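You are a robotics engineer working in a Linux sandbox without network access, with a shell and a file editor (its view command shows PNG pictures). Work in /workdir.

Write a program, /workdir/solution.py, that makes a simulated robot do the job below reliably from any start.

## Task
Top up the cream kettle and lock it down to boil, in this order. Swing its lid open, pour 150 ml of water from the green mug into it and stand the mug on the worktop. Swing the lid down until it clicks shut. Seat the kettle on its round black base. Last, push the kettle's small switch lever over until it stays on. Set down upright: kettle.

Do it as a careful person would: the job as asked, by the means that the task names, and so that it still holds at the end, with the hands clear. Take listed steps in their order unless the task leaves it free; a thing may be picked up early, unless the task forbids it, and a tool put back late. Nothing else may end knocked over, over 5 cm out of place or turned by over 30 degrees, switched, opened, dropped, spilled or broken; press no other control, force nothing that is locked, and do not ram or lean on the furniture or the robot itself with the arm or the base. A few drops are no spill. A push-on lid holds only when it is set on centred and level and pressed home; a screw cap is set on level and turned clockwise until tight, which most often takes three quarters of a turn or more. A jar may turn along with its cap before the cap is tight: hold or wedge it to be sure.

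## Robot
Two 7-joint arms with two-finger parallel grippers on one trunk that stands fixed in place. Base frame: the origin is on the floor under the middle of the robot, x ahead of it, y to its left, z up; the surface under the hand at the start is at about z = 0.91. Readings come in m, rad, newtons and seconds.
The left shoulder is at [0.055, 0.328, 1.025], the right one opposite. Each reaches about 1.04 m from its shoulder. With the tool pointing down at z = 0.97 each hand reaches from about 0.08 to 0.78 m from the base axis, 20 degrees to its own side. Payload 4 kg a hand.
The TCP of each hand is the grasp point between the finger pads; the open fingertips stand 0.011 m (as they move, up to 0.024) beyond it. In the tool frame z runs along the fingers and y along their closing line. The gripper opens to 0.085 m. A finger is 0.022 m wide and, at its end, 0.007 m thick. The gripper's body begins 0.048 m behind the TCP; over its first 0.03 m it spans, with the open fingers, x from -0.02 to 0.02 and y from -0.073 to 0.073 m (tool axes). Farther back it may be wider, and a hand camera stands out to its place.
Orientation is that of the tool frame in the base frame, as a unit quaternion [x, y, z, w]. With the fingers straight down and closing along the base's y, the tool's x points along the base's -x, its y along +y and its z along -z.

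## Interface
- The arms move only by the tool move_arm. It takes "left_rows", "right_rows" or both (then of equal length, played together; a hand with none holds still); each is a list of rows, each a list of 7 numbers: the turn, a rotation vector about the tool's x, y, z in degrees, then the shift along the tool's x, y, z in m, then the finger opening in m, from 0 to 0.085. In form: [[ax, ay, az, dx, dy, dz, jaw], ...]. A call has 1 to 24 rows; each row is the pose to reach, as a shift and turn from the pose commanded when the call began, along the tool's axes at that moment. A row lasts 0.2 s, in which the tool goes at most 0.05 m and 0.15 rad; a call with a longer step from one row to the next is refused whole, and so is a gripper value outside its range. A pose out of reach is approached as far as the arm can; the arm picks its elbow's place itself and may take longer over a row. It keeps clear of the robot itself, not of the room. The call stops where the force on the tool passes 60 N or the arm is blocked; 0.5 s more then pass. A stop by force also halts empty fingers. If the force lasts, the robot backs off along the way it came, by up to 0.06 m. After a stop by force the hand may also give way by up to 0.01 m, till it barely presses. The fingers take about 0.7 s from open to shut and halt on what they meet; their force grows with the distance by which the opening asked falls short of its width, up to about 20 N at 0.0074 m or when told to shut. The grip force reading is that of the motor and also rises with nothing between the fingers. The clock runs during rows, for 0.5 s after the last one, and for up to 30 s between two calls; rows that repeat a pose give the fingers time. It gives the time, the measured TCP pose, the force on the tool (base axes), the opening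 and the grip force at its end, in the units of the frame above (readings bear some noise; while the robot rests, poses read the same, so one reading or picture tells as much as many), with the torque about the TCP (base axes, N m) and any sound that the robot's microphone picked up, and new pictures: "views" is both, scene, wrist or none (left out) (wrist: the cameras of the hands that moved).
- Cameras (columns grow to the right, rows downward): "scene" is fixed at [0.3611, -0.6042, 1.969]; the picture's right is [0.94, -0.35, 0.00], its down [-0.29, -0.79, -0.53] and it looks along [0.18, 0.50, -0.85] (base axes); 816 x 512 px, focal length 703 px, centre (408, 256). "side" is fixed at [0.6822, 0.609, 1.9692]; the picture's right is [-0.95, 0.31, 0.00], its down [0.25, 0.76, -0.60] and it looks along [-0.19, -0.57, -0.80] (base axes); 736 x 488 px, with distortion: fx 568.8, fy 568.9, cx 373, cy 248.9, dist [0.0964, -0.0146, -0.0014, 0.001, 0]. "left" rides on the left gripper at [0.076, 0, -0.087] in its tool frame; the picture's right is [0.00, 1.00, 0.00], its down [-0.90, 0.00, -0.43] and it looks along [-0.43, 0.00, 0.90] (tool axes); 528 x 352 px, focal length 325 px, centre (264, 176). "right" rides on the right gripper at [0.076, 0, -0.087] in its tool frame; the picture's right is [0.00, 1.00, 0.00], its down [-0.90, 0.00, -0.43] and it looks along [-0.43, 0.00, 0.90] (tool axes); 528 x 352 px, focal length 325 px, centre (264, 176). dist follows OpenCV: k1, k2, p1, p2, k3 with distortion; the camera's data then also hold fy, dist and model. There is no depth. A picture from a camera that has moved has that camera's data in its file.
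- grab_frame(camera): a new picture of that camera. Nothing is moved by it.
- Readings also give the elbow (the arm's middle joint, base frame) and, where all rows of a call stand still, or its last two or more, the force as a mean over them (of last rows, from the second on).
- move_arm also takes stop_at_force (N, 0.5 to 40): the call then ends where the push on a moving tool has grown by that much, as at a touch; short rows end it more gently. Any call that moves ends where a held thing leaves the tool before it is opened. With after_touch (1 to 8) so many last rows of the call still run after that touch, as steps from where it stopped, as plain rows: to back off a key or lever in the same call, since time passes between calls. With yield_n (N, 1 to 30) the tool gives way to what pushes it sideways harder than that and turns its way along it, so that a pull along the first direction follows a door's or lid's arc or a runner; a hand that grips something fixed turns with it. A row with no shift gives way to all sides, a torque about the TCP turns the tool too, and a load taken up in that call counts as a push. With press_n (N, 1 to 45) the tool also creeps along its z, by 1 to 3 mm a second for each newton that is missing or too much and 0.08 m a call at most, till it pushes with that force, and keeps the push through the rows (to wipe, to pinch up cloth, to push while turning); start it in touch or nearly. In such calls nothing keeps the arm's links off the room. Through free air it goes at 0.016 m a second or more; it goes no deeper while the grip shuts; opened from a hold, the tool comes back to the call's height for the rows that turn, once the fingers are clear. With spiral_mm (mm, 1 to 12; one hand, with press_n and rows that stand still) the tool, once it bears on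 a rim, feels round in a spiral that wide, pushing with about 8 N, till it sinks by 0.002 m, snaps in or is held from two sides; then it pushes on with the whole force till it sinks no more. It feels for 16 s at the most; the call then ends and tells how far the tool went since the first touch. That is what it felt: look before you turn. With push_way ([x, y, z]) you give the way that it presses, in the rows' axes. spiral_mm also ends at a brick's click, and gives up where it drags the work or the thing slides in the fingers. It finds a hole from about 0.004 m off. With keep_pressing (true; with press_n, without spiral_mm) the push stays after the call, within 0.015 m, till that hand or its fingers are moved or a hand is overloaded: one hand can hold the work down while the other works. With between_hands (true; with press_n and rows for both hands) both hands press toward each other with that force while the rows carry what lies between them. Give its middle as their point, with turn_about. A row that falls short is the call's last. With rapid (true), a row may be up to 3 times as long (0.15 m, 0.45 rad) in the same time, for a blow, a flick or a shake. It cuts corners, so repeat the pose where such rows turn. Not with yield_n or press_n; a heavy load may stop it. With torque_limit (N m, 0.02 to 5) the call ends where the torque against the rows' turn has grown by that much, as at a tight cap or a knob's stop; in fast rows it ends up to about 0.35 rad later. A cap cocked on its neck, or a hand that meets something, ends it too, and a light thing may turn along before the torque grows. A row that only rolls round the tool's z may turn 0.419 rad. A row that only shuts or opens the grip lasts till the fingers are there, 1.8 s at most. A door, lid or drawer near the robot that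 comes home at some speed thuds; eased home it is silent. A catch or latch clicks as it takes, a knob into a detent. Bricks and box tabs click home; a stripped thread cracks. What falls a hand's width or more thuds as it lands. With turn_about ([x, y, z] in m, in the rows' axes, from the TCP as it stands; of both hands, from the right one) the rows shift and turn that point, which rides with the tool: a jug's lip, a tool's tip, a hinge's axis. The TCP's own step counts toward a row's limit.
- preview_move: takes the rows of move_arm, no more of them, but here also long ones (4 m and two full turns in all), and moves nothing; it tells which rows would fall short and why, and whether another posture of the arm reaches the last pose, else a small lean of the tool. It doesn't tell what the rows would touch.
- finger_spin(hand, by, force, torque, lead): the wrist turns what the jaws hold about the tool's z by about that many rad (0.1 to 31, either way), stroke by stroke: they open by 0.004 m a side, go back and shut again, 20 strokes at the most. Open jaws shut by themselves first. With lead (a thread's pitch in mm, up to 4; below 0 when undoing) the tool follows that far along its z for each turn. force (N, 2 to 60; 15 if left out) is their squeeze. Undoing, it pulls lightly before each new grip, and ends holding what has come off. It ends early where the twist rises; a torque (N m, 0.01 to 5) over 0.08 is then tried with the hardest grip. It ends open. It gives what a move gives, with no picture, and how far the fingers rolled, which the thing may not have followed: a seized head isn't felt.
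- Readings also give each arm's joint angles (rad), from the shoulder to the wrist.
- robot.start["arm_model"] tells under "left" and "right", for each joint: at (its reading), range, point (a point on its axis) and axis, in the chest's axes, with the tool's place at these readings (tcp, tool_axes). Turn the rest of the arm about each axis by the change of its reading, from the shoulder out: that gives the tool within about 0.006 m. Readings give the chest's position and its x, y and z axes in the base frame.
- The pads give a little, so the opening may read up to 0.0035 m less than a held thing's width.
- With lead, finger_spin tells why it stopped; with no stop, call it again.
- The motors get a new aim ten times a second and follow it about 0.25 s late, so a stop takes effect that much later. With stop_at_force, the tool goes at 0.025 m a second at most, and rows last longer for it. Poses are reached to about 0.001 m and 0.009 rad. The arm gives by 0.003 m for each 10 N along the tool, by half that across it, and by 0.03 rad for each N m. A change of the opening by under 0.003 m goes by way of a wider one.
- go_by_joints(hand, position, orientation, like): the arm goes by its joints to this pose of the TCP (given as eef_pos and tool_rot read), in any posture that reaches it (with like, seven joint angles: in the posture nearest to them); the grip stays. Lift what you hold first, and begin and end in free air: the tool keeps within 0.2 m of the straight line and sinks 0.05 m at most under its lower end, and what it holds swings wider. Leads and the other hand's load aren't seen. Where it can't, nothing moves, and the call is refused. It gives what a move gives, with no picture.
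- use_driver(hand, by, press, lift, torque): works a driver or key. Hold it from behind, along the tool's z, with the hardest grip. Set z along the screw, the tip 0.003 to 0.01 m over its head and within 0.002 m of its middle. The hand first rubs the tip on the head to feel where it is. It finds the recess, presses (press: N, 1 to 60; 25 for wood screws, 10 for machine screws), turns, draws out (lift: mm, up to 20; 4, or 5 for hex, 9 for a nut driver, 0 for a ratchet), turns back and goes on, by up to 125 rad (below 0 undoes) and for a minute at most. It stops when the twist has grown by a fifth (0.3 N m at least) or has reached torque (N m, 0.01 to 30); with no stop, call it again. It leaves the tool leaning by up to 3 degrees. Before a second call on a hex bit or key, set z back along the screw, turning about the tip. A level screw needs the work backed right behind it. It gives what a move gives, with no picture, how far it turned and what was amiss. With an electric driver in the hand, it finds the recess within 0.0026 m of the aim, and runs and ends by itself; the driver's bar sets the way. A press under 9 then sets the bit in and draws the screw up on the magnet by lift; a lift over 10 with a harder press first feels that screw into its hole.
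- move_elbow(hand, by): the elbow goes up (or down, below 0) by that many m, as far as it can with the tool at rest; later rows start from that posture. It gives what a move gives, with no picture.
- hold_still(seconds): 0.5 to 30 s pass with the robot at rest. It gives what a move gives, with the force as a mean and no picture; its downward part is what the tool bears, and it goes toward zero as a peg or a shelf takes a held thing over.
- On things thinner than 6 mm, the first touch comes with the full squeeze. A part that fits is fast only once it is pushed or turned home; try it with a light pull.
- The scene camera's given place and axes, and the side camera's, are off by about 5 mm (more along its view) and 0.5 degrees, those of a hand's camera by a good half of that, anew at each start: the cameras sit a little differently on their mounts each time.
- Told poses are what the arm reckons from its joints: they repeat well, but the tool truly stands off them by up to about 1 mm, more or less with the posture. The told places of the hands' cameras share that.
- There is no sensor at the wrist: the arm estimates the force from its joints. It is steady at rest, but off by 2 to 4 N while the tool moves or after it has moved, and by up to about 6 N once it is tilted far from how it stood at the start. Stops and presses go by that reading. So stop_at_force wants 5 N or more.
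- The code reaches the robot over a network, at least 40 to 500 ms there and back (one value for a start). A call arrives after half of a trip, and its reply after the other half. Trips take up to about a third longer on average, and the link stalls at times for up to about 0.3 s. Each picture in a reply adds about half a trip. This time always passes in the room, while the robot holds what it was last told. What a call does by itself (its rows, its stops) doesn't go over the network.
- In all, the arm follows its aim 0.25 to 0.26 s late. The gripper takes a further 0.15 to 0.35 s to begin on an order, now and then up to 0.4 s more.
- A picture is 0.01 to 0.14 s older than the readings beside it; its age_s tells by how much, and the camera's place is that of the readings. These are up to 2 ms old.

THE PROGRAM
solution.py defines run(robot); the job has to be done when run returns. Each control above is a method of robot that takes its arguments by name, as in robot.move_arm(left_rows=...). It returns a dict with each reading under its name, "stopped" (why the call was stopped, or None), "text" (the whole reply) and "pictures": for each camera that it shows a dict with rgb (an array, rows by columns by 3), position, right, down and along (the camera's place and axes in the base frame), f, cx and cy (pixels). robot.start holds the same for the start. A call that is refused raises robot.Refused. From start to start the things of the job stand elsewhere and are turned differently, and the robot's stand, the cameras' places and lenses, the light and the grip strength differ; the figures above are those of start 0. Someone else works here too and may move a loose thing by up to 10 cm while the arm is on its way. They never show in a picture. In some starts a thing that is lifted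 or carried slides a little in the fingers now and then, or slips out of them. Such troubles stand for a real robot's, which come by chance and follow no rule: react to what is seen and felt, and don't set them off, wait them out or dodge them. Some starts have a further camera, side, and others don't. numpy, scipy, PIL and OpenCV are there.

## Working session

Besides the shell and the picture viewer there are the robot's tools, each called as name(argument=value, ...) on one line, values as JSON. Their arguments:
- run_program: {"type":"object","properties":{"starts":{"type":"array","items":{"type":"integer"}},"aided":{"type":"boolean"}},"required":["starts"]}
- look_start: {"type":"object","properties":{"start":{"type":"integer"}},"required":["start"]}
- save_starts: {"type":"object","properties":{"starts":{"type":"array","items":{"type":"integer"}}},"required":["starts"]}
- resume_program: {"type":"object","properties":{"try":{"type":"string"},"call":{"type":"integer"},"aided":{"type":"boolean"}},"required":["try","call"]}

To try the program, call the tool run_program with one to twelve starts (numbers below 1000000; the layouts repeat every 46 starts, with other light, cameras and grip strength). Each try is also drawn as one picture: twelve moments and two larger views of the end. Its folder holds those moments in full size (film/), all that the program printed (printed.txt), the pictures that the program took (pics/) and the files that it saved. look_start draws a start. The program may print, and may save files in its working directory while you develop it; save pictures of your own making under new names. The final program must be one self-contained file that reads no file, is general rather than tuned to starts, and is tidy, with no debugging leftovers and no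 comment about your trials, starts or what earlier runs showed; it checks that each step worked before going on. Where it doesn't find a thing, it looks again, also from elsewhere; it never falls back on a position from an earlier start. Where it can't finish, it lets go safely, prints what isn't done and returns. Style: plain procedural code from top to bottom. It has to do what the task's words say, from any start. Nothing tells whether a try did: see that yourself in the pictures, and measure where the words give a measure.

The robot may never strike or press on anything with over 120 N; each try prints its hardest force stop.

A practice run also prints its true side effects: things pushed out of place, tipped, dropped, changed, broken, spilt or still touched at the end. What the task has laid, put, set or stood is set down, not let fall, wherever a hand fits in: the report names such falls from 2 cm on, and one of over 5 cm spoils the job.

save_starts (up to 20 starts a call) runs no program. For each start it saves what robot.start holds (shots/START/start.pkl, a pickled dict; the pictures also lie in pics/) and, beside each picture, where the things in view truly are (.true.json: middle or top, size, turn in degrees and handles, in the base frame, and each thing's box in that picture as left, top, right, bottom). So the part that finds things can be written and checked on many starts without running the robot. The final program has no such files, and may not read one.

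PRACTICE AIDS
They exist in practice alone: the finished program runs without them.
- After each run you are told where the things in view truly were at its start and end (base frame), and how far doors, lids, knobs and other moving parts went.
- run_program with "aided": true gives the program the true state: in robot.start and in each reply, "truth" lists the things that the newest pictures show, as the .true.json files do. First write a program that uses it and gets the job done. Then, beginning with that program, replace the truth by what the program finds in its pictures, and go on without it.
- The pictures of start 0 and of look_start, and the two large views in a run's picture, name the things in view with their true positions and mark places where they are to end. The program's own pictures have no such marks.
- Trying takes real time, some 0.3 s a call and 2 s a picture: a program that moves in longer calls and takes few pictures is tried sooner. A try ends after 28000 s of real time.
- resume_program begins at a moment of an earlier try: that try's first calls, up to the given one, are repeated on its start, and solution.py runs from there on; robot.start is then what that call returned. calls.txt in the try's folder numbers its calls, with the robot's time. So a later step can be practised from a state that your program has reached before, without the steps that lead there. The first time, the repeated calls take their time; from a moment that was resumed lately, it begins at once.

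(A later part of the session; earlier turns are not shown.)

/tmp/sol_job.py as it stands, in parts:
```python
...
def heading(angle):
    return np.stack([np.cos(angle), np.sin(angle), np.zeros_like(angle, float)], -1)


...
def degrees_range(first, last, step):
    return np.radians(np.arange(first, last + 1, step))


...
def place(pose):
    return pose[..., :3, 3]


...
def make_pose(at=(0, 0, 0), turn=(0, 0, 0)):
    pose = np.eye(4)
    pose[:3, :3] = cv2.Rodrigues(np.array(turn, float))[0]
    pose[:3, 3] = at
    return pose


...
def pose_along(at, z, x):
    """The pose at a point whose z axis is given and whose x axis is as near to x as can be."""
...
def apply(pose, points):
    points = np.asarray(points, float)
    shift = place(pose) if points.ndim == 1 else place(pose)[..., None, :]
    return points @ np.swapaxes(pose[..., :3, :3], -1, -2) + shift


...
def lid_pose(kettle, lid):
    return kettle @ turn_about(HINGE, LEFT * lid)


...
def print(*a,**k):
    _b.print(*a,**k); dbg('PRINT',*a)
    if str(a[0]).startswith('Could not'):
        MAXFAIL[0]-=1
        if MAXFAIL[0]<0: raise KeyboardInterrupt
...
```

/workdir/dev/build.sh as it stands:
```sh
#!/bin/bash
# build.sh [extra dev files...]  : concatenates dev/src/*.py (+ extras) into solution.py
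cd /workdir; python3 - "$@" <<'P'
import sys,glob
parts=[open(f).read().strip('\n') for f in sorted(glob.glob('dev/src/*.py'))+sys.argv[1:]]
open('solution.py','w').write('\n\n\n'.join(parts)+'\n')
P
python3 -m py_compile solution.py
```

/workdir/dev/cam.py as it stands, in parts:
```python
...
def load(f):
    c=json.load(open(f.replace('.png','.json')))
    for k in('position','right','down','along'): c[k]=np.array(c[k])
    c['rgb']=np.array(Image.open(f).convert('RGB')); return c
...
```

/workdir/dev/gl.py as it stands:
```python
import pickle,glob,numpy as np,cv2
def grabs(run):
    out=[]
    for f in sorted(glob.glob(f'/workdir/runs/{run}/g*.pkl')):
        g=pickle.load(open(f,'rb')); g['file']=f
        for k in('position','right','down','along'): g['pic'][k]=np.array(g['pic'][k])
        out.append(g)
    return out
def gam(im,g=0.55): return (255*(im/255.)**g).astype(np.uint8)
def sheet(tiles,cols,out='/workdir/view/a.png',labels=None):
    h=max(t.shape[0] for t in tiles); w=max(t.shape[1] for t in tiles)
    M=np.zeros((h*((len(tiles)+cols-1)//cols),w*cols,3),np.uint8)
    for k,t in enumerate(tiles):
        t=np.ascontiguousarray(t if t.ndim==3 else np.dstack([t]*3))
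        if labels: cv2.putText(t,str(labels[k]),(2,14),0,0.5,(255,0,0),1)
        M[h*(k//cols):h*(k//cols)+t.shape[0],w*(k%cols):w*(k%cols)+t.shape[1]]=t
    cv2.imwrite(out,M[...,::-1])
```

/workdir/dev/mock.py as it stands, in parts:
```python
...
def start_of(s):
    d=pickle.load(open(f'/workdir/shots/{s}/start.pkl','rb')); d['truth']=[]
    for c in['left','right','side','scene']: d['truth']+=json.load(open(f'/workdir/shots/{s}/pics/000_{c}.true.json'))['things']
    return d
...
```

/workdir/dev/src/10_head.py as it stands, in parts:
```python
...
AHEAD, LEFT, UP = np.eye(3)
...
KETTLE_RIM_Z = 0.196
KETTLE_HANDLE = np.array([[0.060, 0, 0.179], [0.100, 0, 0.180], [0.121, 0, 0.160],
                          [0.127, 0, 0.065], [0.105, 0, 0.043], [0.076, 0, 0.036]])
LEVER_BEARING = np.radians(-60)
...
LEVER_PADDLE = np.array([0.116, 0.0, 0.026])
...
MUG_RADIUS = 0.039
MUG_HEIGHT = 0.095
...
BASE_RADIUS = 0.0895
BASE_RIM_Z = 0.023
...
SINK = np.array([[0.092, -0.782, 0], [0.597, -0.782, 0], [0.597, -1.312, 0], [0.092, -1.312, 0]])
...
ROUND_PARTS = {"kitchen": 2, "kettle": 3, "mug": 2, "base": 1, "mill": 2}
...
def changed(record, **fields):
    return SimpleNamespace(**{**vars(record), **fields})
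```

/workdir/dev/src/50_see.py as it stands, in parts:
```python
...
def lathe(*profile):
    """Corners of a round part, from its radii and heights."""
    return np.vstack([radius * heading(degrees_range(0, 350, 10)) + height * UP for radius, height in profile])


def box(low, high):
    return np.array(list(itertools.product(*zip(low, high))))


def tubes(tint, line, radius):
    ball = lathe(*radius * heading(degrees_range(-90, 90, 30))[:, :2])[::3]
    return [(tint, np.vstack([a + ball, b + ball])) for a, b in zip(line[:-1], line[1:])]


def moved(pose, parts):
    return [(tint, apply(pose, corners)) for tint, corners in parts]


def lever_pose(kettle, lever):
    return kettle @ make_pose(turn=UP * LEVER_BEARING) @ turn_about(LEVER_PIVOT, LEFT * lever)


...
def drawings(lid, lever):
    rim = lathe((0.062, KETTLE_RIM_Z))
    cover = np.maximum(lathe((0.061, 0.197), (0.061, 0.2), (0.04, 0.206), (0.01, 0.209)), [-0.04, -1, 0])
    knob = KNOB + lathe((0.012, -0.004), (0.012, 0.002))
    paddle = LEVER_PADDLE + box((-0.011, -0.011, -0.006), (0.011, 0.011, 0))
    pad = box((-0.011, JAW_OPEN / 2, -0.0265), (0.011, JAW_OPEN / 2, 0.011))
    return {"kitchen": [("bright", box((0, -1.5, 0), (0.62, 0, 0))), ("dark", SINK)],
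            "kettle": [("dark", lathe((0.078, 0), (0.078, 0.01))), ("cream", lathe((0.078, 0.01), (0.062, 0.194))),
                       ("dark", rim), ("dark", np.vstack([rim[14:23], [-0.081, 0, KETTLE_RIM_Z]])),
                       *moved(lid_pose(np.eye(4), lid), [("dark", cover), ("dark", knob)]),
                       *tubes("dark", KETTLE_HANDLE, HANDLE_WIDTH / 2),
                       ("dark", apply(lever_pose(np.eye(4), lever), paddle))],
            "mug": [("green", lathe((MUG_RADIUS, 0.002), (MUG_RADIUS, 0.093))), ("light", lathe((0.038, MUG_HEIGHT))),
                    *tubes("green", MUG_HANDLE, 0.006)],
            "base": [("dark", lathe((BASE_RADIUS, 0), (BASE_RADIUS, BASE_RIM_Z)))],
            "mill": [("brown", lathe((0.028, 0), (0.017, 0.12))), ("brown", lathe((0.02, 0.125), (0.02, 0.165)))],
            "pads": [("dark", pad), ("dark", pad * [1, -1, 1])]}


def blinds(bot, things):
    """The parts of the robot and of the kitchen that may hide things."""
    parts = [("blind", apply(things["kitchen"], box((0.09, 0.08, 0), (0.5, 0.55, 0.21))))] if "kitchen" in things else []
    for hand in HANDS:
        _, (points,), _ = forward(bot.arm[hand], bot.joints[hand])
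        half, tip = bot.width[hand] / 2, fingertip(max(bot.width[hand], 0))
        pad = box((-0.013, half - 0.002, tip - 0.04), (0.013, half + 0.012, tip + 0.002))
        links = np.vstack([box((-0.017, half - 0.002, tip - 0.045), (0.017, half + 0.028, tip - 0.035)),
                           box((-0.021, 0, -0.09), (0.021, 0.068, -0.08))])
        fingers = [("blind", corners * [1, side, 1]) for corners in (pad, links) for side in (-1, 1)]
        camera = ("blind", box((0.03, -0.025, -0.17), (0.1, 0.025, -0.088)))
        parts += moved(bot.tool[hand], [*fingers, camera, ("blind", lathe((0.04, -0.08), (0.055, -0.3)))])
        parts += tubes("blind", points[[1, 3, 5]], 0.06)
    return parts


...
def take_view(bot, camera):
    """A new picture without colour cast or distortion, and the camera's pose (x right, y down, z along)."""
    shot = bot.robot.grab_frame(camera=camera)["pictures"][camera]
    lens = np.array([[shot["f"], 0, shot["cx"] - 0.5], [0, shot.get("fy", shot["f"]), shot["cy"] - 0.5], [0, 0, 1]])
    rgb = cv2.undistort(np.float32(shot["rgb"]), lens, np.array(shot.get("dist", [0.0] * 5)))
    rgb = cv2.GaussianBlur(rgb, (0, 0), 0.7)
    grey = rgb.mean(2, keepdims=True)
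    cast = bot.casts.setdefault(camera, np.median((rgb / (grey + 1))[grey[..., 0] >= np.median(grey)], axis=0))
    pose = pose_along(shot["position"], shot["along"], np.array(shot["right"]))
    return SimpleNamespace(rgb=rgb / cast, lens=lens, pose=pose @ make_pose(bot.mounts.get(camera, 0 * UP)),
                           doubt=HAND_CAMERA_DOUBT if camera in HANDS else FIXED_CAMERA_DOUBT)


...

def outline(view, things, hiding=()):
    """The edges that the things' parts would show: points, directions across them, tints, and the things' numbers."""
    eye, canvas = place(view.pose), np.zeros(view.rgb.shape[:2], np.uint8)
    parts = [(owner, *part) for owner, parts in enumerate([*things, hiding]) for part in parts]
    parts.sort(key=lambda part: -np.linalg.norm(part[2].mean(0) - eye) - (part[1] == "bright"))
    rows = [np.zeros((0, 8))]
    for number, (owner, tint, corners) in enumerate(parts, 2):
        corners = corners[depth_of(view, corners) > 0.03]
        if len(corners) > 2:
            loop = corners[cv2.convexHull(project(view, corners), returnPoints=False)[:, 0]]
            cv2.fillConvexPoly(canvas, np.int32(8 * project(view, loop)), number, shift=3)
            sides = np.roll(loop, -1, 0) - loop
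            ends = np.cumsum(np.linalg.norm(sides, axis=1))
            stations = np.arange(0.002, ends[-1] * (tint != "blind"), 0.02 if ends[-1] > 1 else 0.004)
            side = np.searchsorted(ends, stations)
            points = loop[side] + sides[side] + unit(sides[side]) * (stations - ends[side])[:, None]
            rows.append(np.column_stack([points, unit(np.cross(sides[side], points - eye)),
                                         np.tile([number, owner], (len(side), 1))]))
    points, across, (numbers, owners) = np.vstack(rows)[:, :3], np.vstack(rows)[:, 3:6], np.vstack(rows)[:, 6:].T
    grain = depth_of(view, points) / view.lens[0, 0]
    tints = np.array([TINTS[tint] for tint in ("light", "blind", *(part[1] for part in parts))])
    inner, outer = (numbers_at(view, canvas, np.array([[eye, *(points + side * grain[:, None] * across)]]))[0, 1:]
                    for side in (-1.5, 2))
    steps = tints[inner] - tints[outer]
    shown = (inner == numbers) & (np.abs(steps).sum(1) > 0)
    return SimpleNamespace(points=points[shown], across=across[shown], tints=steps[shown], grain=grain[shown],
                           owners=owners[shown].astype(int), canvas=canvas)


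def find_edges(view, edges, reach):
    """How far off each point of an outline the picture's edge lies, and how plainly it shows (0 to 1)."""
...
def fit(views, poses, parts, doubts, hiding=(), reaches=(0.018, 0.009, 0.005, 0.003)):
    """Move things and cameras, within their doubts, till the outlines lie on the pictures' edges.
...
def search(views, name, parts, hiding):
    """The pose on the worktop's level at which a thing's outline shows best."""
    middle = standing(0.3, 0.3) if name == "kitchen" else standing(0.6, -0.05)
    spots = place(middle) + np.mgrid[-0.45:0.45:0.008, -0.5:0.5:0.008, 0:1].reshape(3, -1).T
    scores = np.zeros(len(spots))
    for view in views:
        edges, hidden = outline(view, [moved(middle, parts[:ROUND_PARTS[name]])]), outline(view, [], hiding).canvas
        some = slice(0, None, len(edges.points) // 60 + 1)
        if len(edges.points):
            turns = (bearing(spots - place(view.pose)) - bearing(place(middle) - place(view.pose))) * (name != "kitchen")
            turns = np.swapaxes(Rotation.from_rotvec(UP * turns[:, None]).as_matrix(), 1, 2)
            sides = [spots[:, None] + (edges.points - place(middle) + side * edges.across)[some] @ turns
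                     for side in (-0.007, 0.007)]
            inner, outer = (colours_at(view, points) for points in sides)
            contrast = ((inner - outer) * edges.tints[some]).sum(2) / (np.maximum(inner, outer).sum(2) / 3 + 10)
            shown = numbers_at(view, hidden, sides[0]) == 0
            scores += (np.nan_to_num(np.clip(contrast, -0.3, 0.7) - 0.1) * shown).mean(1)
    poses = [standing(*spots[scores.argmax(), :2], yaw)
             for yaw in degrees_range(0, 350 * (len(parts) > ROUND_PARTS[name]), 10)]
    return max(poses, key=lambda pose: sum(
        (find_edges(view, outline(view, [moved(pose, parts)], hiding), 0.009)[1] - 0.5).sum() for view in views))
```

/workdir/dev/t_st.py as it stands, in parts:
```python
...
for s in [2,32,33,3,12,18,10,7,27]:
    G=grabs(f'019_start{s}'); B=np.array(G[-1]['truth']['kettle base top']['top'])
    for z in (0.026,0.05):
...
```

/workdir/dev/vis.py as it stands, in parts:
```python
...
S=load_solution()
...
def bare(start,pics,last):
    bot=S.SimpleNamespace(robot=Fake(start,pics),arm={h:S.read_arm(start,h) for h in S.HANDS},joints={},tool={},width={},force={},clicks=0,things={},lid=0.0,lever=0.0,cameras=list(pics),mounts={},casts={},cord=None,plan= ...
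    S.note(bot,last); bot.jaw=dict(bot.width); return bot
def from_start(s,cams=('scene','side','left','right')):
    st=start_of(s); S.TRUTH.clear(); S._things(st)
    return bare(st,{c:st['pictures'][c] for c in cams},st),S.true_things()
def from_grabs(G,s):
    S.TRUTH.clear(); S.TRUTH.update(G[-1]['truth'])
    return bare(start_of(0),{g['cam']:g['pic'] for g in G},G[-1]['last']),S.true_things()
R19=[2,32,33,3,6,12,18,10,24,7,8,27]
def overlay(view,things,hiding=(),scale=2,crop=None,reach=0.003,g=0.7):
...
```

View /workdir/view/b.png

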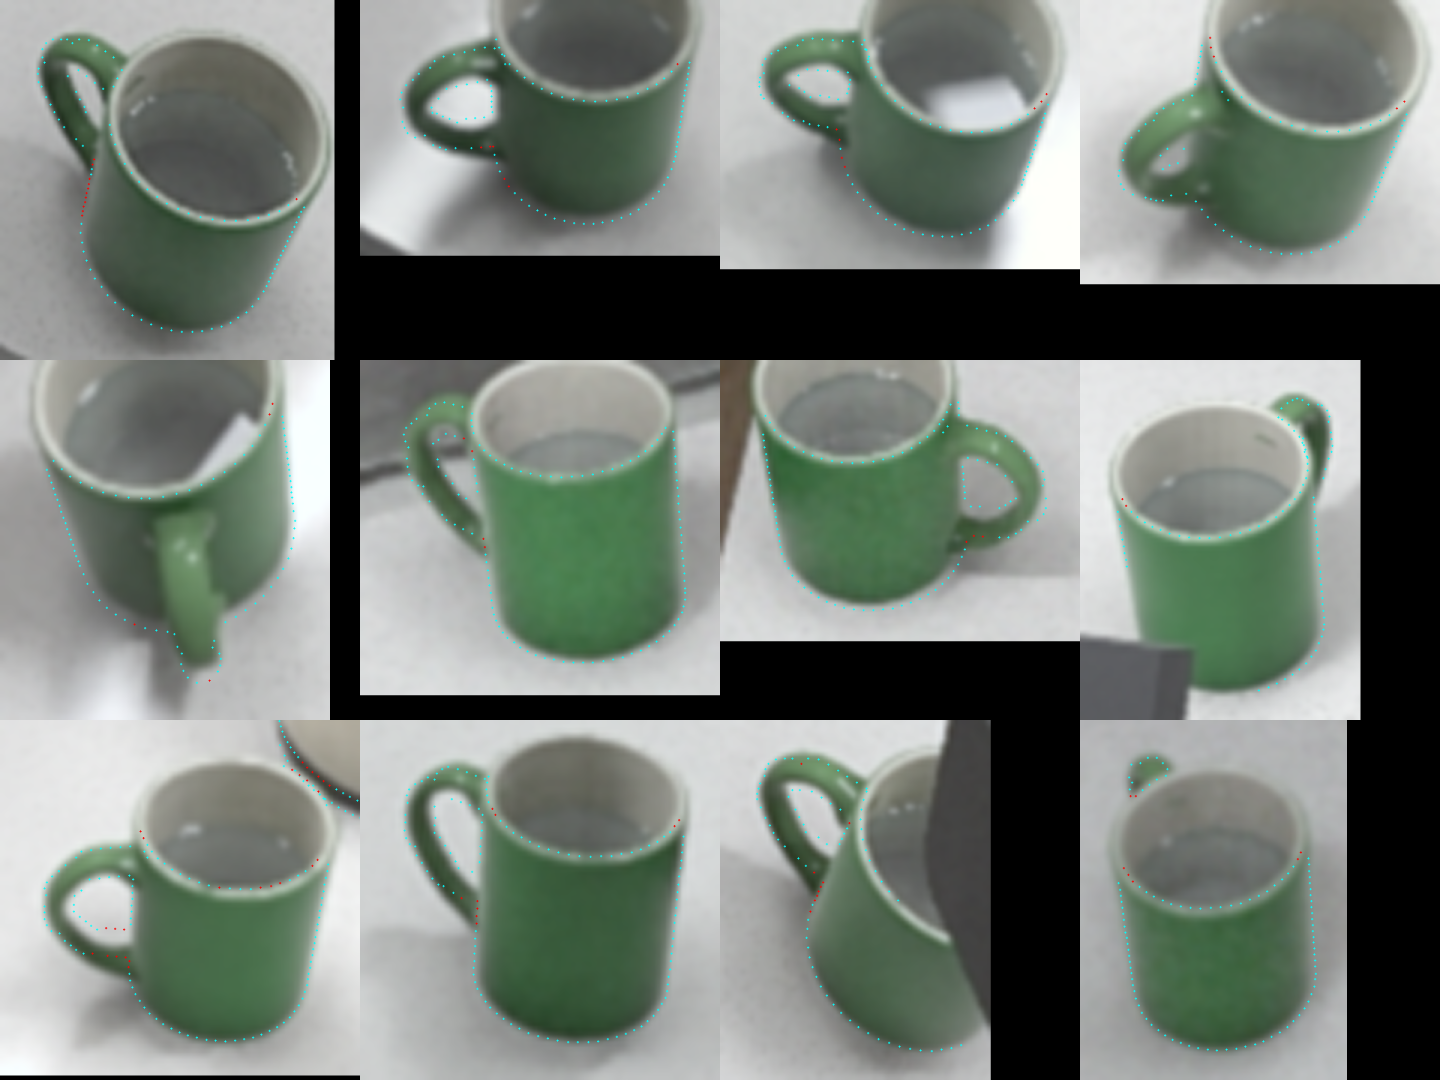

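View /workdir/view/a.png

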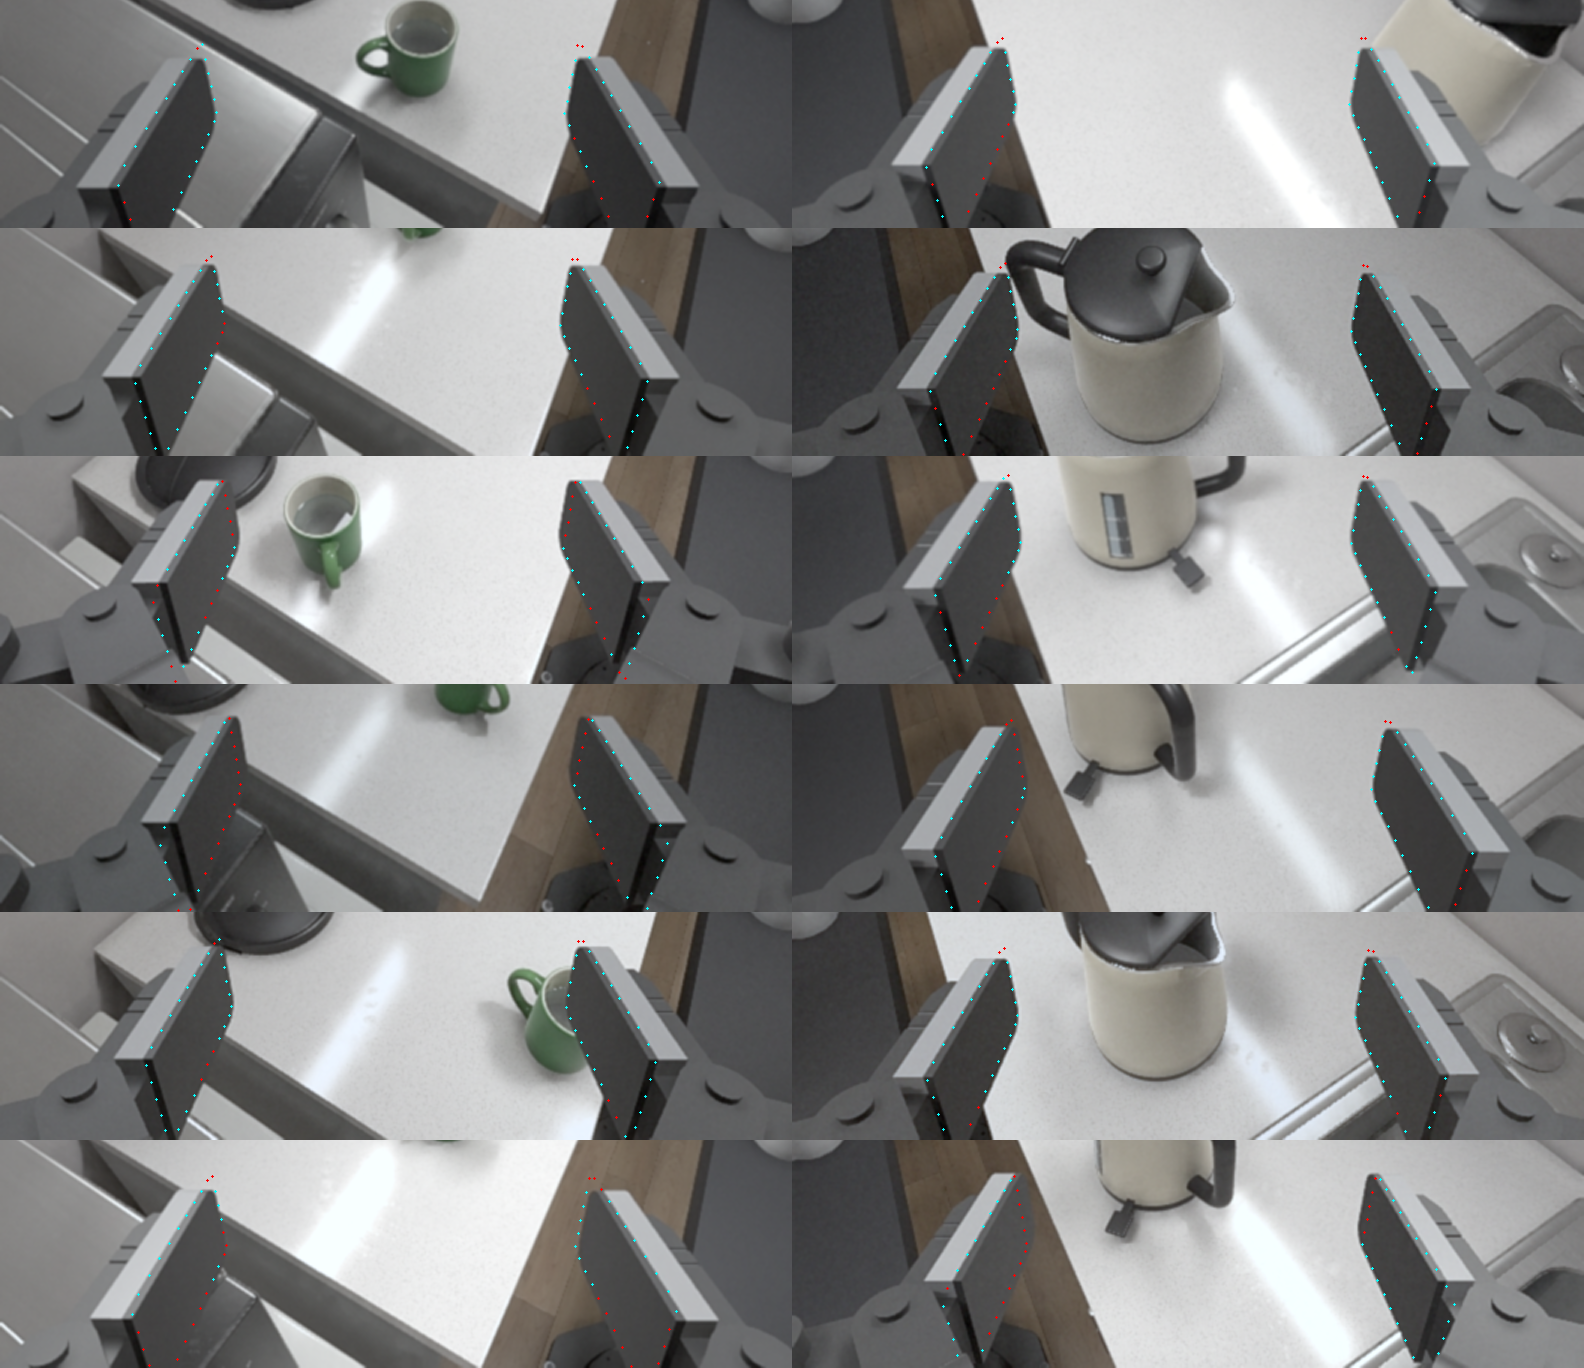

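```bash
cd /workdir/dev; cat > t_v3.py <<'E'
from vis import *
data=[]
for s in range(36):
    bot,T=from_start(s)
    for h in S.HANDS: data.append((s,h,S.changed(S.take_view(bot,h),doubt=[0.004]*3+[0]*3),bot.tool[h],bot.width[h]))
rest=[]
for s in R19:
    bot,T=from_grabs(gl.grabs(f'019_start{s}')[:4],s)
    for h in S.HANDS: rest.append((s,h,S.changed(S.take_view(bot,h),doubt=[0.004]*3+[0]*3),bot.tool[h],bot.width[h]))
def go(p,data):
    y0,y1,z0,x=p; pad=S.box((x,y0,z0),(x,y1,0.007)); parts=[('bright',pad),('bright',pad*[1,-1,1])]; M=[];Q=[];tiles=[]
    for s,h,v,tool,w in data:
        _,(v2,),sc=S.fit([v],[tool],[parts],[[0]*6],reaches=(0.005,0.004,0.002,0.001))
        M.append(tool[:3,:3].T@(S.place(v2.pose)-S.place(v.pose))); e=S.outline(v2,[S.moved(tool,parts)]); o,pl=S.find_edges(v2,e,0.001); Q.append((pl*np.exp(-(o/0.0002)**2)).sum())
        tiles.append(overlay(v2,[S.moved(tool,parts)],scale=1,reach=0.001)[210:])
    return np.array(M)*1000,np.array(Q),tiles
for p in [(0.0435,0.0505,-0.0265,0.011),(0.0435,0.050,-0.0265,0.011),(0.0435,0.0495,-0.0265,0.011),(0.0435,0.049,-0.0265,0.011),(0.0435,0.050,-0.0275,0.011)]:
    M,Q,tiles=go(p,data); print(p,np.median(M,0).round(2),M.mean(0).round(2),M.std(0).round(2),Q.mean().round(1),np.sort(Q)[:8].round())
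M2,Q2,t2=go(p,rest)
for (s,h,*_),m,q in zip(rest,M2,Q2): print(s,h,m.round(1),M[2*s+(h=='right')].round(1),q.round(),_[-1])
gl.sheet([tiles[i] for i in np.argsort(Q)[:12]]+[t2[i] for i in np.argsort(Q2)[:6]],3)
E
python3 t_v3.py
```

```text
(0.0435, 0.0505, -0.0265, 0.011) [-1.31 -0.22  0.44] [-1.26 -0.28  0.45] [1.63 1.61 1.55] 12.1 [5. 5. 6. 6. 6. 7. 8. 8.]
(0.0435, 0.05, -0.0265, 0.011) [-1.16 -0.12  0.55] [-1.23 -0.25  0.54] [1.77 1.73 1.65] 7.2 [1. 1. 1. 1. 1. 2. 2. 3.]
(0.0435, 0.0495, -0.0265, 0.011) [-1.27 -0.07  0.36] [-1.34 -0.22  0.54] [1.95 1.71 1.58] 6.7 [1. 2. 2. 2. 2. 2. 2. 3.]
(0.0435, 0.049, -0.0265, 0.011) [-1.48 -0.14  0.46] [-1.37 -0.23  0.51] [1.98 1.64 1.65] 16.0 [2. 2. 4. 4. 5. 5. 8. 8.]
(0.0435, 0.05, -0.0275, 0.011) [-1.11 -0.16  0.05] [-1.19 -0.19  0.11] [1.83 1.65 1.64] 8.4 [0. 1. 1. 1. 1. 2. 2. 2.]
2 left [0.8 1.7 3.4] [0.7 1.1 3.7] 15.0 0.0853
2 right [ 0.8  3.2 -0.1] [-0.8  0.7  0. ] 3.0 0.0853
32 left [-0.9  1.1 -1.8] [-1.4  0.8 -1.8] 2.0 0.0852
32 right [ 0.7  1.8 -0.6] [-1.   0.8 -0.6] 9.0 0.0852
33 left [ 0.3 -0.4  0. ] [ 0.2 -0.5 -1. ] 7.0 0.0852
33 right [-3.   1.4 -0. ] [-3.1 -1.2  0. ] 4.0 0.0852
3 left [ 0.8 -2.6 -0. ] [-4.2  2.4  1.6] 8.0 0.0851
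3 right [-1.8 -2.1  0.1] [-1.7 -3.8  1.3] 7.0 0.0851
6 left [-1.7 -1.  -2. ] [-1.7 -0.1 -2. ] 11.0 0.0852
6 right [-0.9 -0.6 -0.7] [0.9 0.1 0.2] 7.0 0.0852
12 left [-1.  -2.   3.2] [-2.2 -0.6  0.2] 20.0 0.0852
12 right [ 0.7 -3.1 -0.8] [ 1.4 -2.2 -0. ] 13.0 0.0852
18 left [ 1.5 -1.1 -1.9] [ 1.5 -0.3 -2.5] 15.0 0.0852
18 right [2.3 0.6 0. ] [-1.8 -3.  -0.2] 12.0 0.0852
10 left [-0.1  1.2 -1.2] [-0.   0.3 -1.5] 6.0 0.0851
10 right [0.6 0.2 0.1] [-1.1 -0.5 -0.1] 4.0 0.0851
24 left [-2.7  0.6 -1.4] [-3.   0.3  0.1] 8.0 0.0852
24 right [ 5.   1.1 -0. ] [-2.5  2.4  0.1] 13.0 0.0852
7 left [1.4 0.3 1.8] [0.7 0.5 2.3] 2.0 0.0852
7 right [-1.6  0.3 -0.9] [-0.9 -2.3  0.8] 6.0 0.0852
8 left [-2.8 -0.3  1.6] [-3.1 -0.3  2. ] 13.0 0.0852
8 right [ 1.8  2.1 -1.1] [ 1.8 -0.5 -3.3] 7.0 0.0852
27 left [-2.8 -3.   0.7] [-3.4 -2.2  1. ] 7.0 0.0853
27 right [-1.3 -1.9  1. ] [ 0.7 -2.6  2.9] 4.0 0.0853
```

View /workdir/view/a.png

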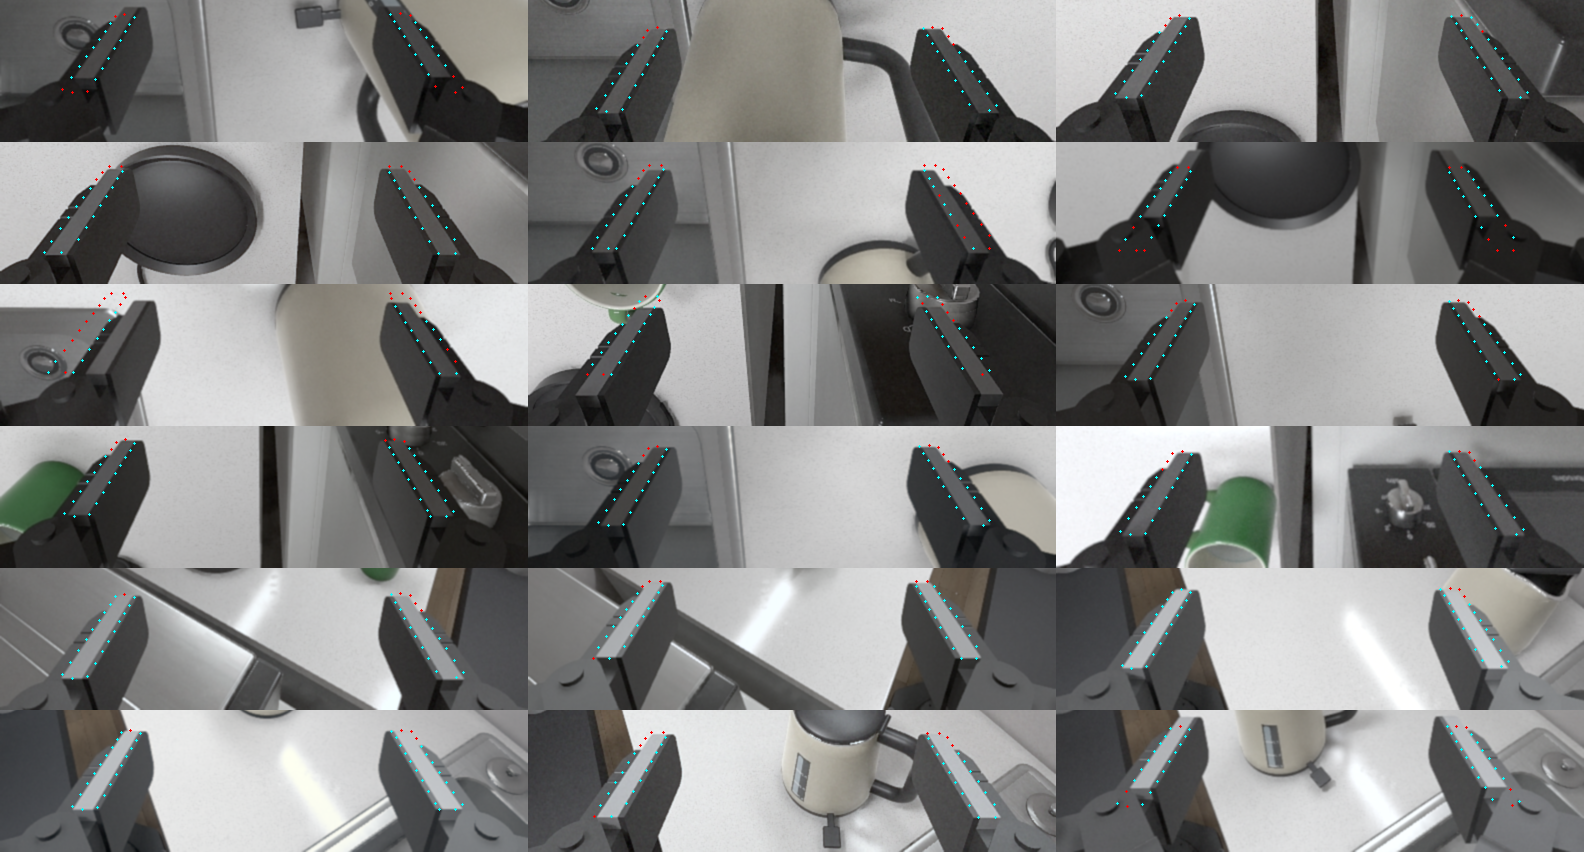

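```bash
cd /workdir/dev; cat >> vis.py <<'E'
def png_view(f,width=0.085):
    """a hand camera's picture alone: view, tool pose and finger blinds"""
    import cam
    c=cam.load('/workdir/runs/'+f.replace('/','/pics/')+'.png'); st=start_of(0); bot=bare(st,{'left':c},st); v=S.take_view(bot,'left')
    p0=st['pictures']['left']; cam0=S.pose_along(p0['position'],p0['along'],np.array(p0['right']))
    tool=v.pose@np.linalg.inv(cam0)@bot.tool['left']; bot.tool['left']=tool; bot.width['left']=width
    return v,tool,S.blinds(bot,{})[:4],bot
E
cat > t_v4.py <<'E'
from vis import *
name=sys.argv[1]; data=[]
for s in R19:
    bot,T=from_grabs(gl.grabs(f'019_start{s}')[:4],s)
    V=[S.take_view(bot,c) for c in bot.cameras]; D=S.drawings(0,0)
    N=[n for n in T if n!='kitchen']; hid=S.blinds(bot,T)
    P,V2,sc=S.fit(V,[T[n] for n in N],[D[n] for n in N],[[0.0005,0.0005,0,0,0,0.005]]*4,hid)
    data.append(([S.changed(v,doubt=[0.001]*3+[0]*3) for v in V2],P[N.index(name)],[h for h in hid if len(h[1])<20]))
def mug(p):
    arc=S.heading(S.degrees_range(-90,90,30))[:,[0,2,1]]*[p['hx'],0,p['hz']]+[p['cx'],0,p['cz']]
    return [("green",S.lathe((p['r0'],0),(p['r1'],0.007),(p['r2'],0.093))),("light",S.lathe((p['rt'],0.095))),*S.tubes("green",arc,p['t'])]
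def kettle(p):
    rim=S.lathe((p['rr'],p['rz'])); cover=np.maximum(S.lathe((p['lr'],0.197),(p['lr'],p['lz']),(0.04,0.206)),[-0.04,-1,0])
    H=np.array([[p[f'x{i}'],0,p[f'z{i}']] for i in range(6)])
    return [("dark",S.lathe((p['f0'],0),(0.078,p['fz']))),("light",S.lathe((p['f1'],p['fz']),(0.06,0.19))),("dark",rim),("dark",cover),("dark",np.vstack([rim[15:22],[p['sx'],0,p['sz']]])),*S.tubes("dark",H,p['t']),("dark",S.apply(S.lever_pose(np.eye(4),0),S.box((p['p0'],-p['pw'],0.02),(p['p1'],p['pw'],0.026))))]
P0=dict(mug=dict(hx=.032,hz=.029,cx=.039,cz=.052,r0=.035,r1=.038,r2=.039,rt=.038,t=.0055),
 kettle=dict(rr=.062,rz=.196,lr=.061,lz=.2,f0=.078,f1=.078,fz=.01,sx=-.081,sz=.196,t=.0118,p0=.099,p1=.127,pw=.012,**{f'{a}{i}':S.KETTLE_HANDLE[i,j] for i in range(6) for a,j in(('x',0),('z',2))}))[name]
make=globals()[name]
def q(p):
    parts=make(p); a=b=0
    for V,pose,hid in data:
        for v in V:
            e=S.outline(v,[S.moved(pose,parts)],hid); o,pl=S.find_edges(v,e,0.004); a+=(pl/(1+(o/0.0008)**2)).sum(); b+=len(o)
    return a/b
best=q(P0)
for step in(0.002,0.001,0.0005,0.0004):
    data=[(S.fit(V,[pose],[make(P0)],[[0]*6],hid,(0.004,0.003))[1],pose,hid) for V,pose,hid in data]; best=q(P0)
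    for k in P0:
        for sg in(1,-1):
            while abs(step)>0:
                p={**P0,k:P0[k]+sg*step}; v=q(p)
                if v<=best+1e-4: break
                best,P0=v,p
    print(round(best,3),{k:round(float(v),4) for k,v in P0.items()},flush=True)
E
(timeout 550 python3 t_v4.py kettle > /tmp/k.txt &) ; timeout 500 python3 t_v4.py mug; sleep 100; cat /tmp/k.txt
```

```text
0.61 {'hx': 0.032, 'hz': 0.033, 'cx': 0.039, 'cz': 0.054, 'r0': 0.035, 'r1': 0.036, 'r2': 0.039, 'rt': 0.04, 't': 0.0055}
0.644 {'hx': 0.032, 'hz': 0.033, 'cx': 0.039, 'cz': 0.054, 'r0': 0.036, 'r1': 0.036, 'r2': 0.039, 'rt': 0.04, 't': 0.0055}
0.666 {'hx': 0.0325, 'hz': 0.0325, 'cx': 0.0395, 'cz': 0.054, 'r0': 0.036, 'r1': 0.0365, 'r2': 0.039, 'rt': 0.04, 't': 0.0055}
0.674 {'hx': 0.0321, 'hz': 0.0325, 'cx': 0.0395, 'cz': 0.0536, 'r0': 0.0356, 'r1': 0.0365, 'r2': 0.039, 'rt': 0.04, 't': 0.0055}
0.501 {'rr': 0.06, 'rz': 0.198, 'lr': 0.059, 'lz': 0.2, 'f0': 0.078, 'f1': 0.076, 'fz': 0.012, 'sx': -0.081, 'sz': 0.194, 't': 0.0118, 'p0': 0.099, 'p1': 0.125, 'pw': 0.012, 'x0': 0.06, 'z0': 0.179, 'x1': 0.102, 'z1': 0.18, 'x2': 0.121, 'z2': 0.162, 'x3': 0.125, 'z3': 0.063, 'x4': 0.107, 'z4': 0.043, 'x5': 0.08, 'z5': 0.036}
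0.55 {'rr': 0.06, 'rz': 0.197, 'lr': 0.059, 'lz': 0.2, 'f0': 0.078, 'f1': 0.076, 'fz': 0.012, 'sx': -0.077, 'sz': 0.194, 't': 0.0118, 'p0': 0.098, 'p1': 0.126, 'pw': 0.012, 'x0': 0.061, 'z0': 0.179, 'x1': 0.102, 'z1': 0.18, 'x2': 0.121, 'z2': 0.162, 'x3': 0.125, 'z3': 0.064, 'x4': 0.107, 'z4': 0.044, 'x5': 0.08, 'z5': 0.036}
0.586 {'rr': 0.06, 'rz': 0.197, 'lr': 0.059, 'lz': 0.2, 'f0': 0.0775, 'f1': 0.0765, 'fz': 0.013, 'sx': -0.0765, 'sz': 0.194, 't': 0.0113, 'p0': 0.0975, 'p1': 0.126, 'pw': 0.0115, 'x0': 0.0605, 'z0': 0.179, 'x1': 0.1035, 'z1': 0.18, 'x2': 0.122, 'z2': 0.1625, 'x3': 0.125, 'z3': 0.064, 'x4': 0.109, 'z4': 0.044, 'x5': 0.08, 'z5': 0.0365}
0.594 {'rr': 0.06, 'rz': 0.197, 'lr': 0.0594, 'lz': 0.1996, 'f0': 0.0771, 'f1': 0.0765, 'fz': 0.013, 'sx': -0.0765, 'sz': 0.194, 't': 0.0113, 'p0': 0.0975, 'p1': 0.1256, 'pw': 0.0115, 'x0': 0.0609, 'z0': 0.179, 'x1': 0.1035, 'z1': 0.1804, 'x2': 0.122, 'z2': 0.1625, 'x3': 0.125, 'z3': 0.064, 'x4': 0.109, 'z4': 0.0444, 'x5': 0.08, 'z5': 0.0365}
```

```bash
cd /workdir/dev; python3 - <<'E'
import re
p='/workdir/dev/src/50_see.py'; s=open(p).read()
a=s.index('    rim = lathe((0.062'); b=s.index('def blinds')
s=s[:a]+'''    """The parts of each thing in its own frame, the round ones first."""
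    rim = lathe((0.06, KETTLE_RIM_Z))
    cover = np.maximum(lathe((0.0595, 0.197), (0.0595, 0.2), (0.04, 0.206), (0.01, 0.209)), [-0.04, -1, 0])
    paddle = LEVER_PADDLE + box((-0.018, -0.012, -0.006), (0.01, 0.012, 0))
    ear = 0.032 * heading(degrees_range(-90, 90, 30))[:, [0, 2, 1]] + [0.0395, 0, 0.054]
    return {"kitchen": [("bright", box((0, -1.5, 0), (0.62, 0, 0))), ("dark", SINK)],
            "mug": [("green", lathe((0.036, 0), (MUG_RADIUS, 0.093))), ("light", lathe((0.0382, MUG_HEIGHT))),
                    *tubes("green", ear, 0.0055)],
            "mill": [("brown", lathe((0.028, 0), (0.017, 0.12))), ("brown", lathe((0.02, 0.125), (0.02, 0.165)))],
            "kettle": [("dark", lathe((0.0775, 0), (0.0775, 0.013))), ("cream", lathe((0.0765, 0.013), (0.06, 0.19))),
                       ("dark", rim), ("dark", np.vstack([rim[15:22], [-0.077, 0, 0.194]])),
                       *tubes("dark", KETTLE_HANDLE, 0.0115), ("dark", apply(lever_pose(np.eye(4), lever), paddle)),
                       ("dark", apply(lid_pose(np.eye(4), lid), cover))],
            "base": [("dark", lathe((BASE_RADIUS, 0), (BASE_RADIUS, BASE_RIM_Z)))]}


'''+s[b:]
s=s.replace('''    shown = (inner == numbers) & (np.abs(steps).sum(1) > 0)''','''    shown = (inner == numbers) & (np.abs(steps).sum(1) > 0) & ((steps.sum(1) != 0) | faint)''')
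s=s.replace('def outline(view, things, hiding=()):','def outline(view, things, hiding=(), faint=False):')
s=s.replace('outline(view, [moved(middle, parts[:ROUND_PARTS[name]])])','outline(view, [moved(middle, parts[:ROUND_PARTS[name]])], faint=True)')
s=s.replace('pose=pose @ make_pose(bot.mounts.get(camera, 0 * UP)),','pose=pose,')
open(p,'w').write(s)
p='/workdir/dev/src/10_head.py'; s=open(p).read()
s=re.sub(r'MUG_HANDLE = .*?\]\]\)\n','',s,flags=re.S)
s=s.replace('''[[0.060, 0, 0.179], [0.100, 0, 0.180], [0.121, 0, 0.160],
                          [0.127, 0, 0.065], [0.105, 0, 0.043], [0.076, 0, 0.036]]''','''[[0.061, 0, 0.179], [0.103, 0, 0.180], [0.122, 0, 0.162],
                          [0.1255, 0, 0.064], [0.109, 0, 0.044], [0.080, 0, 0.0365]]''')
open(p,'w').write(s)
E
./build.sh dev/dbg.py; python3 level.py ../runs/010_start5/pics/0{26,29,30,31,32,39,47,54,61,68,75,82,87}_left.png ../runs/012_start13/pics/078_right.png; cat ../runs/010_start5/printed.txt | tail -20; ls ../runs/011_start5/pics
```

```text
026_left.png [0.5894 0.0231 1.0092] [-1.5 -0.3] level 0.0592 free r,z [0.0347 0.0596] res 1.51 0.26 poured 0.0
029_left.png [0.5885 0.0234 1.0101] [-0.7 -1.9] level 0.058 free r,z [0.0343 0.0595] res 1.16 0.64 poured 4.6
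030_left.png [ 0.5945 -0.1459  1.2277] [-1.7  0.3] level 0.0578 free r,z [0.0323 0.0623] res 1.67 0.42 poured 5.4
031_left.png [ 0.596  -0.1765  1.2296] [-1.4  0.3] level 0.0582 free r,z [0.035  0.0582] res 1.2 0.67 poured 3.8
032_left.png [ 0.5755 -0.1672  1.2383] [-18.8   8.7] level 0.0844 free r,z [0.0346 0.0848] res 1.09 0.84 poured -97.0
039_left.png [ 0.5956 -0.1763  1.2297] [-1.6  0. ] level 0.0586 free r,z [0.0356 0.0576] res 1.36 0.3 poured 2.3
047_left.png [ 0.5955 -0.1759  1.2299] [-2.1 -0. ] level 0.053 free r,z [0.0359 0.0515] res 1.27 0.48 poured 23.9
054_left.png [ 0.5952 -0.1756  1.2293] [-3.9  0.2] level 0.0384 free r,z [0.0373 0.0341] res 1.39 0.71 poured 80.0
061_left.png [ 0.597  -0.1765  1.2287] [-4.5  1.4] level 0.0304 free r,z [0.0382 0.0246] res 1.43 0.86 poured 110.8
068_left.png [ 0.5969 -0.1771  1.2291] [-4.3  0.4] level 0.0228 free r,z [0.0376 0.0172] res 1.18 1.01 poured 140.1
075_left.png [ 0.5968 -0.1769  1.2289] [-4.3  0.6] level 0.0154 free r,z [0.0393 0.0063] res 1.61 0.76 poured 168.6
082_left.png [ 0.597  -0.1772  1.229 ] [-4.2  0.5] level 0.0088 free r,z [0.039  0.0003] res 1.34 0.96 poured 194.0
087_left.png [0.5371 0.0869 1.0406] [ 9.2 26.9] level 0.0766 free r,z [0.0317 0.0819] res 1.09 0.73 poured -67.0
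78_right.png [0.5286 0.1781 1.0066] [-2.8 10.1] level 0.069 free r,z [0.0334 0.0707] res 1.1 1.17 poured -37.7
2.9 0.6 031_left.json
031_left.png
031_scene.json
031_scene.png
037_left.json
037_left.png
041_right.json
041_right.png
042_left.json
042_left.png
043_right.json
043_right.png
047_left.json
047_left.png
048_scene.json
048_scene.png
```

```bash
cd /workdir/dev; python3 -c "
from gl import *
from PIL import Image
fs=['026_left','031_left','068_left','078_right']
sheet([np.array(Image.open(f'/workdir/view/lv_{f}.png'))[190:,160:900] for f in fs],2,labels=fs)
"; grep -i -n "mug\|ml" ../runs/010_start5/log.txt | cut -c1-220 | head -30
```

```text
25:{'name': 'mug', 'centre': [0.604, 0.014, 0.958], 'size': [0.116, 0.078, 0.095], 'yaw': -23.0, 'tilt': 0, 'foot_top_z': [0.91, 1.006], 'handles': [[0.654, -0.006, 0.967]]}
28:{'name': 'mug', 'centre': [0.61, -0.187, 1.178], 'size': [0.116, 0.078, 0.095], 'yaw': -30.0, 'tilt': 0, 'foot_top_z': [1.13, 1.225], 'handles': [[0.656, -0.214, 1.186]]}
30:35 {'name': 'mug', 'centre': [0.619, -0.171, 1.185], 'size': [0.116, 0.078, 0.095], 'yaw': -30.0, 'tilt': 35, 'foot_top_z': [1.123, 1.246], 'handles': [[0.663, -0.201, 1.192]]}
39:50 {'name': 'mug', 'centre': [0.62, -0.168, 1.178], 'size': [0.116, 0.078, 0.095], 'yaw': -30.0, 'tilt': 50, 'foot_top_z': [1.117, 1.239], 'handles': [[0.664, -0.2, 1.184]]}
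48:60 {'name': 'mug', 'centre': [0.619, -0.17, 1.175], 'size': [0.116, 0.078, 0.095], 'yaw': -31.0, 'tilt': 59, 'foot_top_z': [1.117, 1.233], 'handles': [[0.662, -0.204, 1.18]]}
57:66 {'name': 'mug', 'centre': [0.621, -0.172, 1.174], 'size': [0.116, 0.078, 0.095], 'yaw': -32.0, 'tilt': 64, 'foot_top_z': [1.116, 1.232], 'handles': [[0.662, -0.207, 1.176]]}
66:71 {'name': 'mug', 'centre': [0.62, -0.173, 1.176], 'size': [0.116, 0.078, 0.095], 'yaw': -32.0, 'tilt': 69, 'foot_top_z': [1.121, 1.232], 'handles': [[0.662, -0.208, 1.177]]}
75:76 {'name': 'mug', 'centre': [0.619, -0.176, 1.177], 'size': [0.116, 0.078, 0.095], 'yaw': -32.0, 'tilt': 74, 'foot_top_z': [1.125, 1.23], 'handles': [[0.661, -0.211, 1.178]]}
84:82 {'name': 'mug', 'centre': [0.618, -0.177, 1.184], 'size': [0.116, 0.078, 0.095], 'yaw': -31.0, 'tilt': 80, 'foot_top_z': [1.135, 1.233], 'handles': [[0.659, -0.212, 1.183]]}
```

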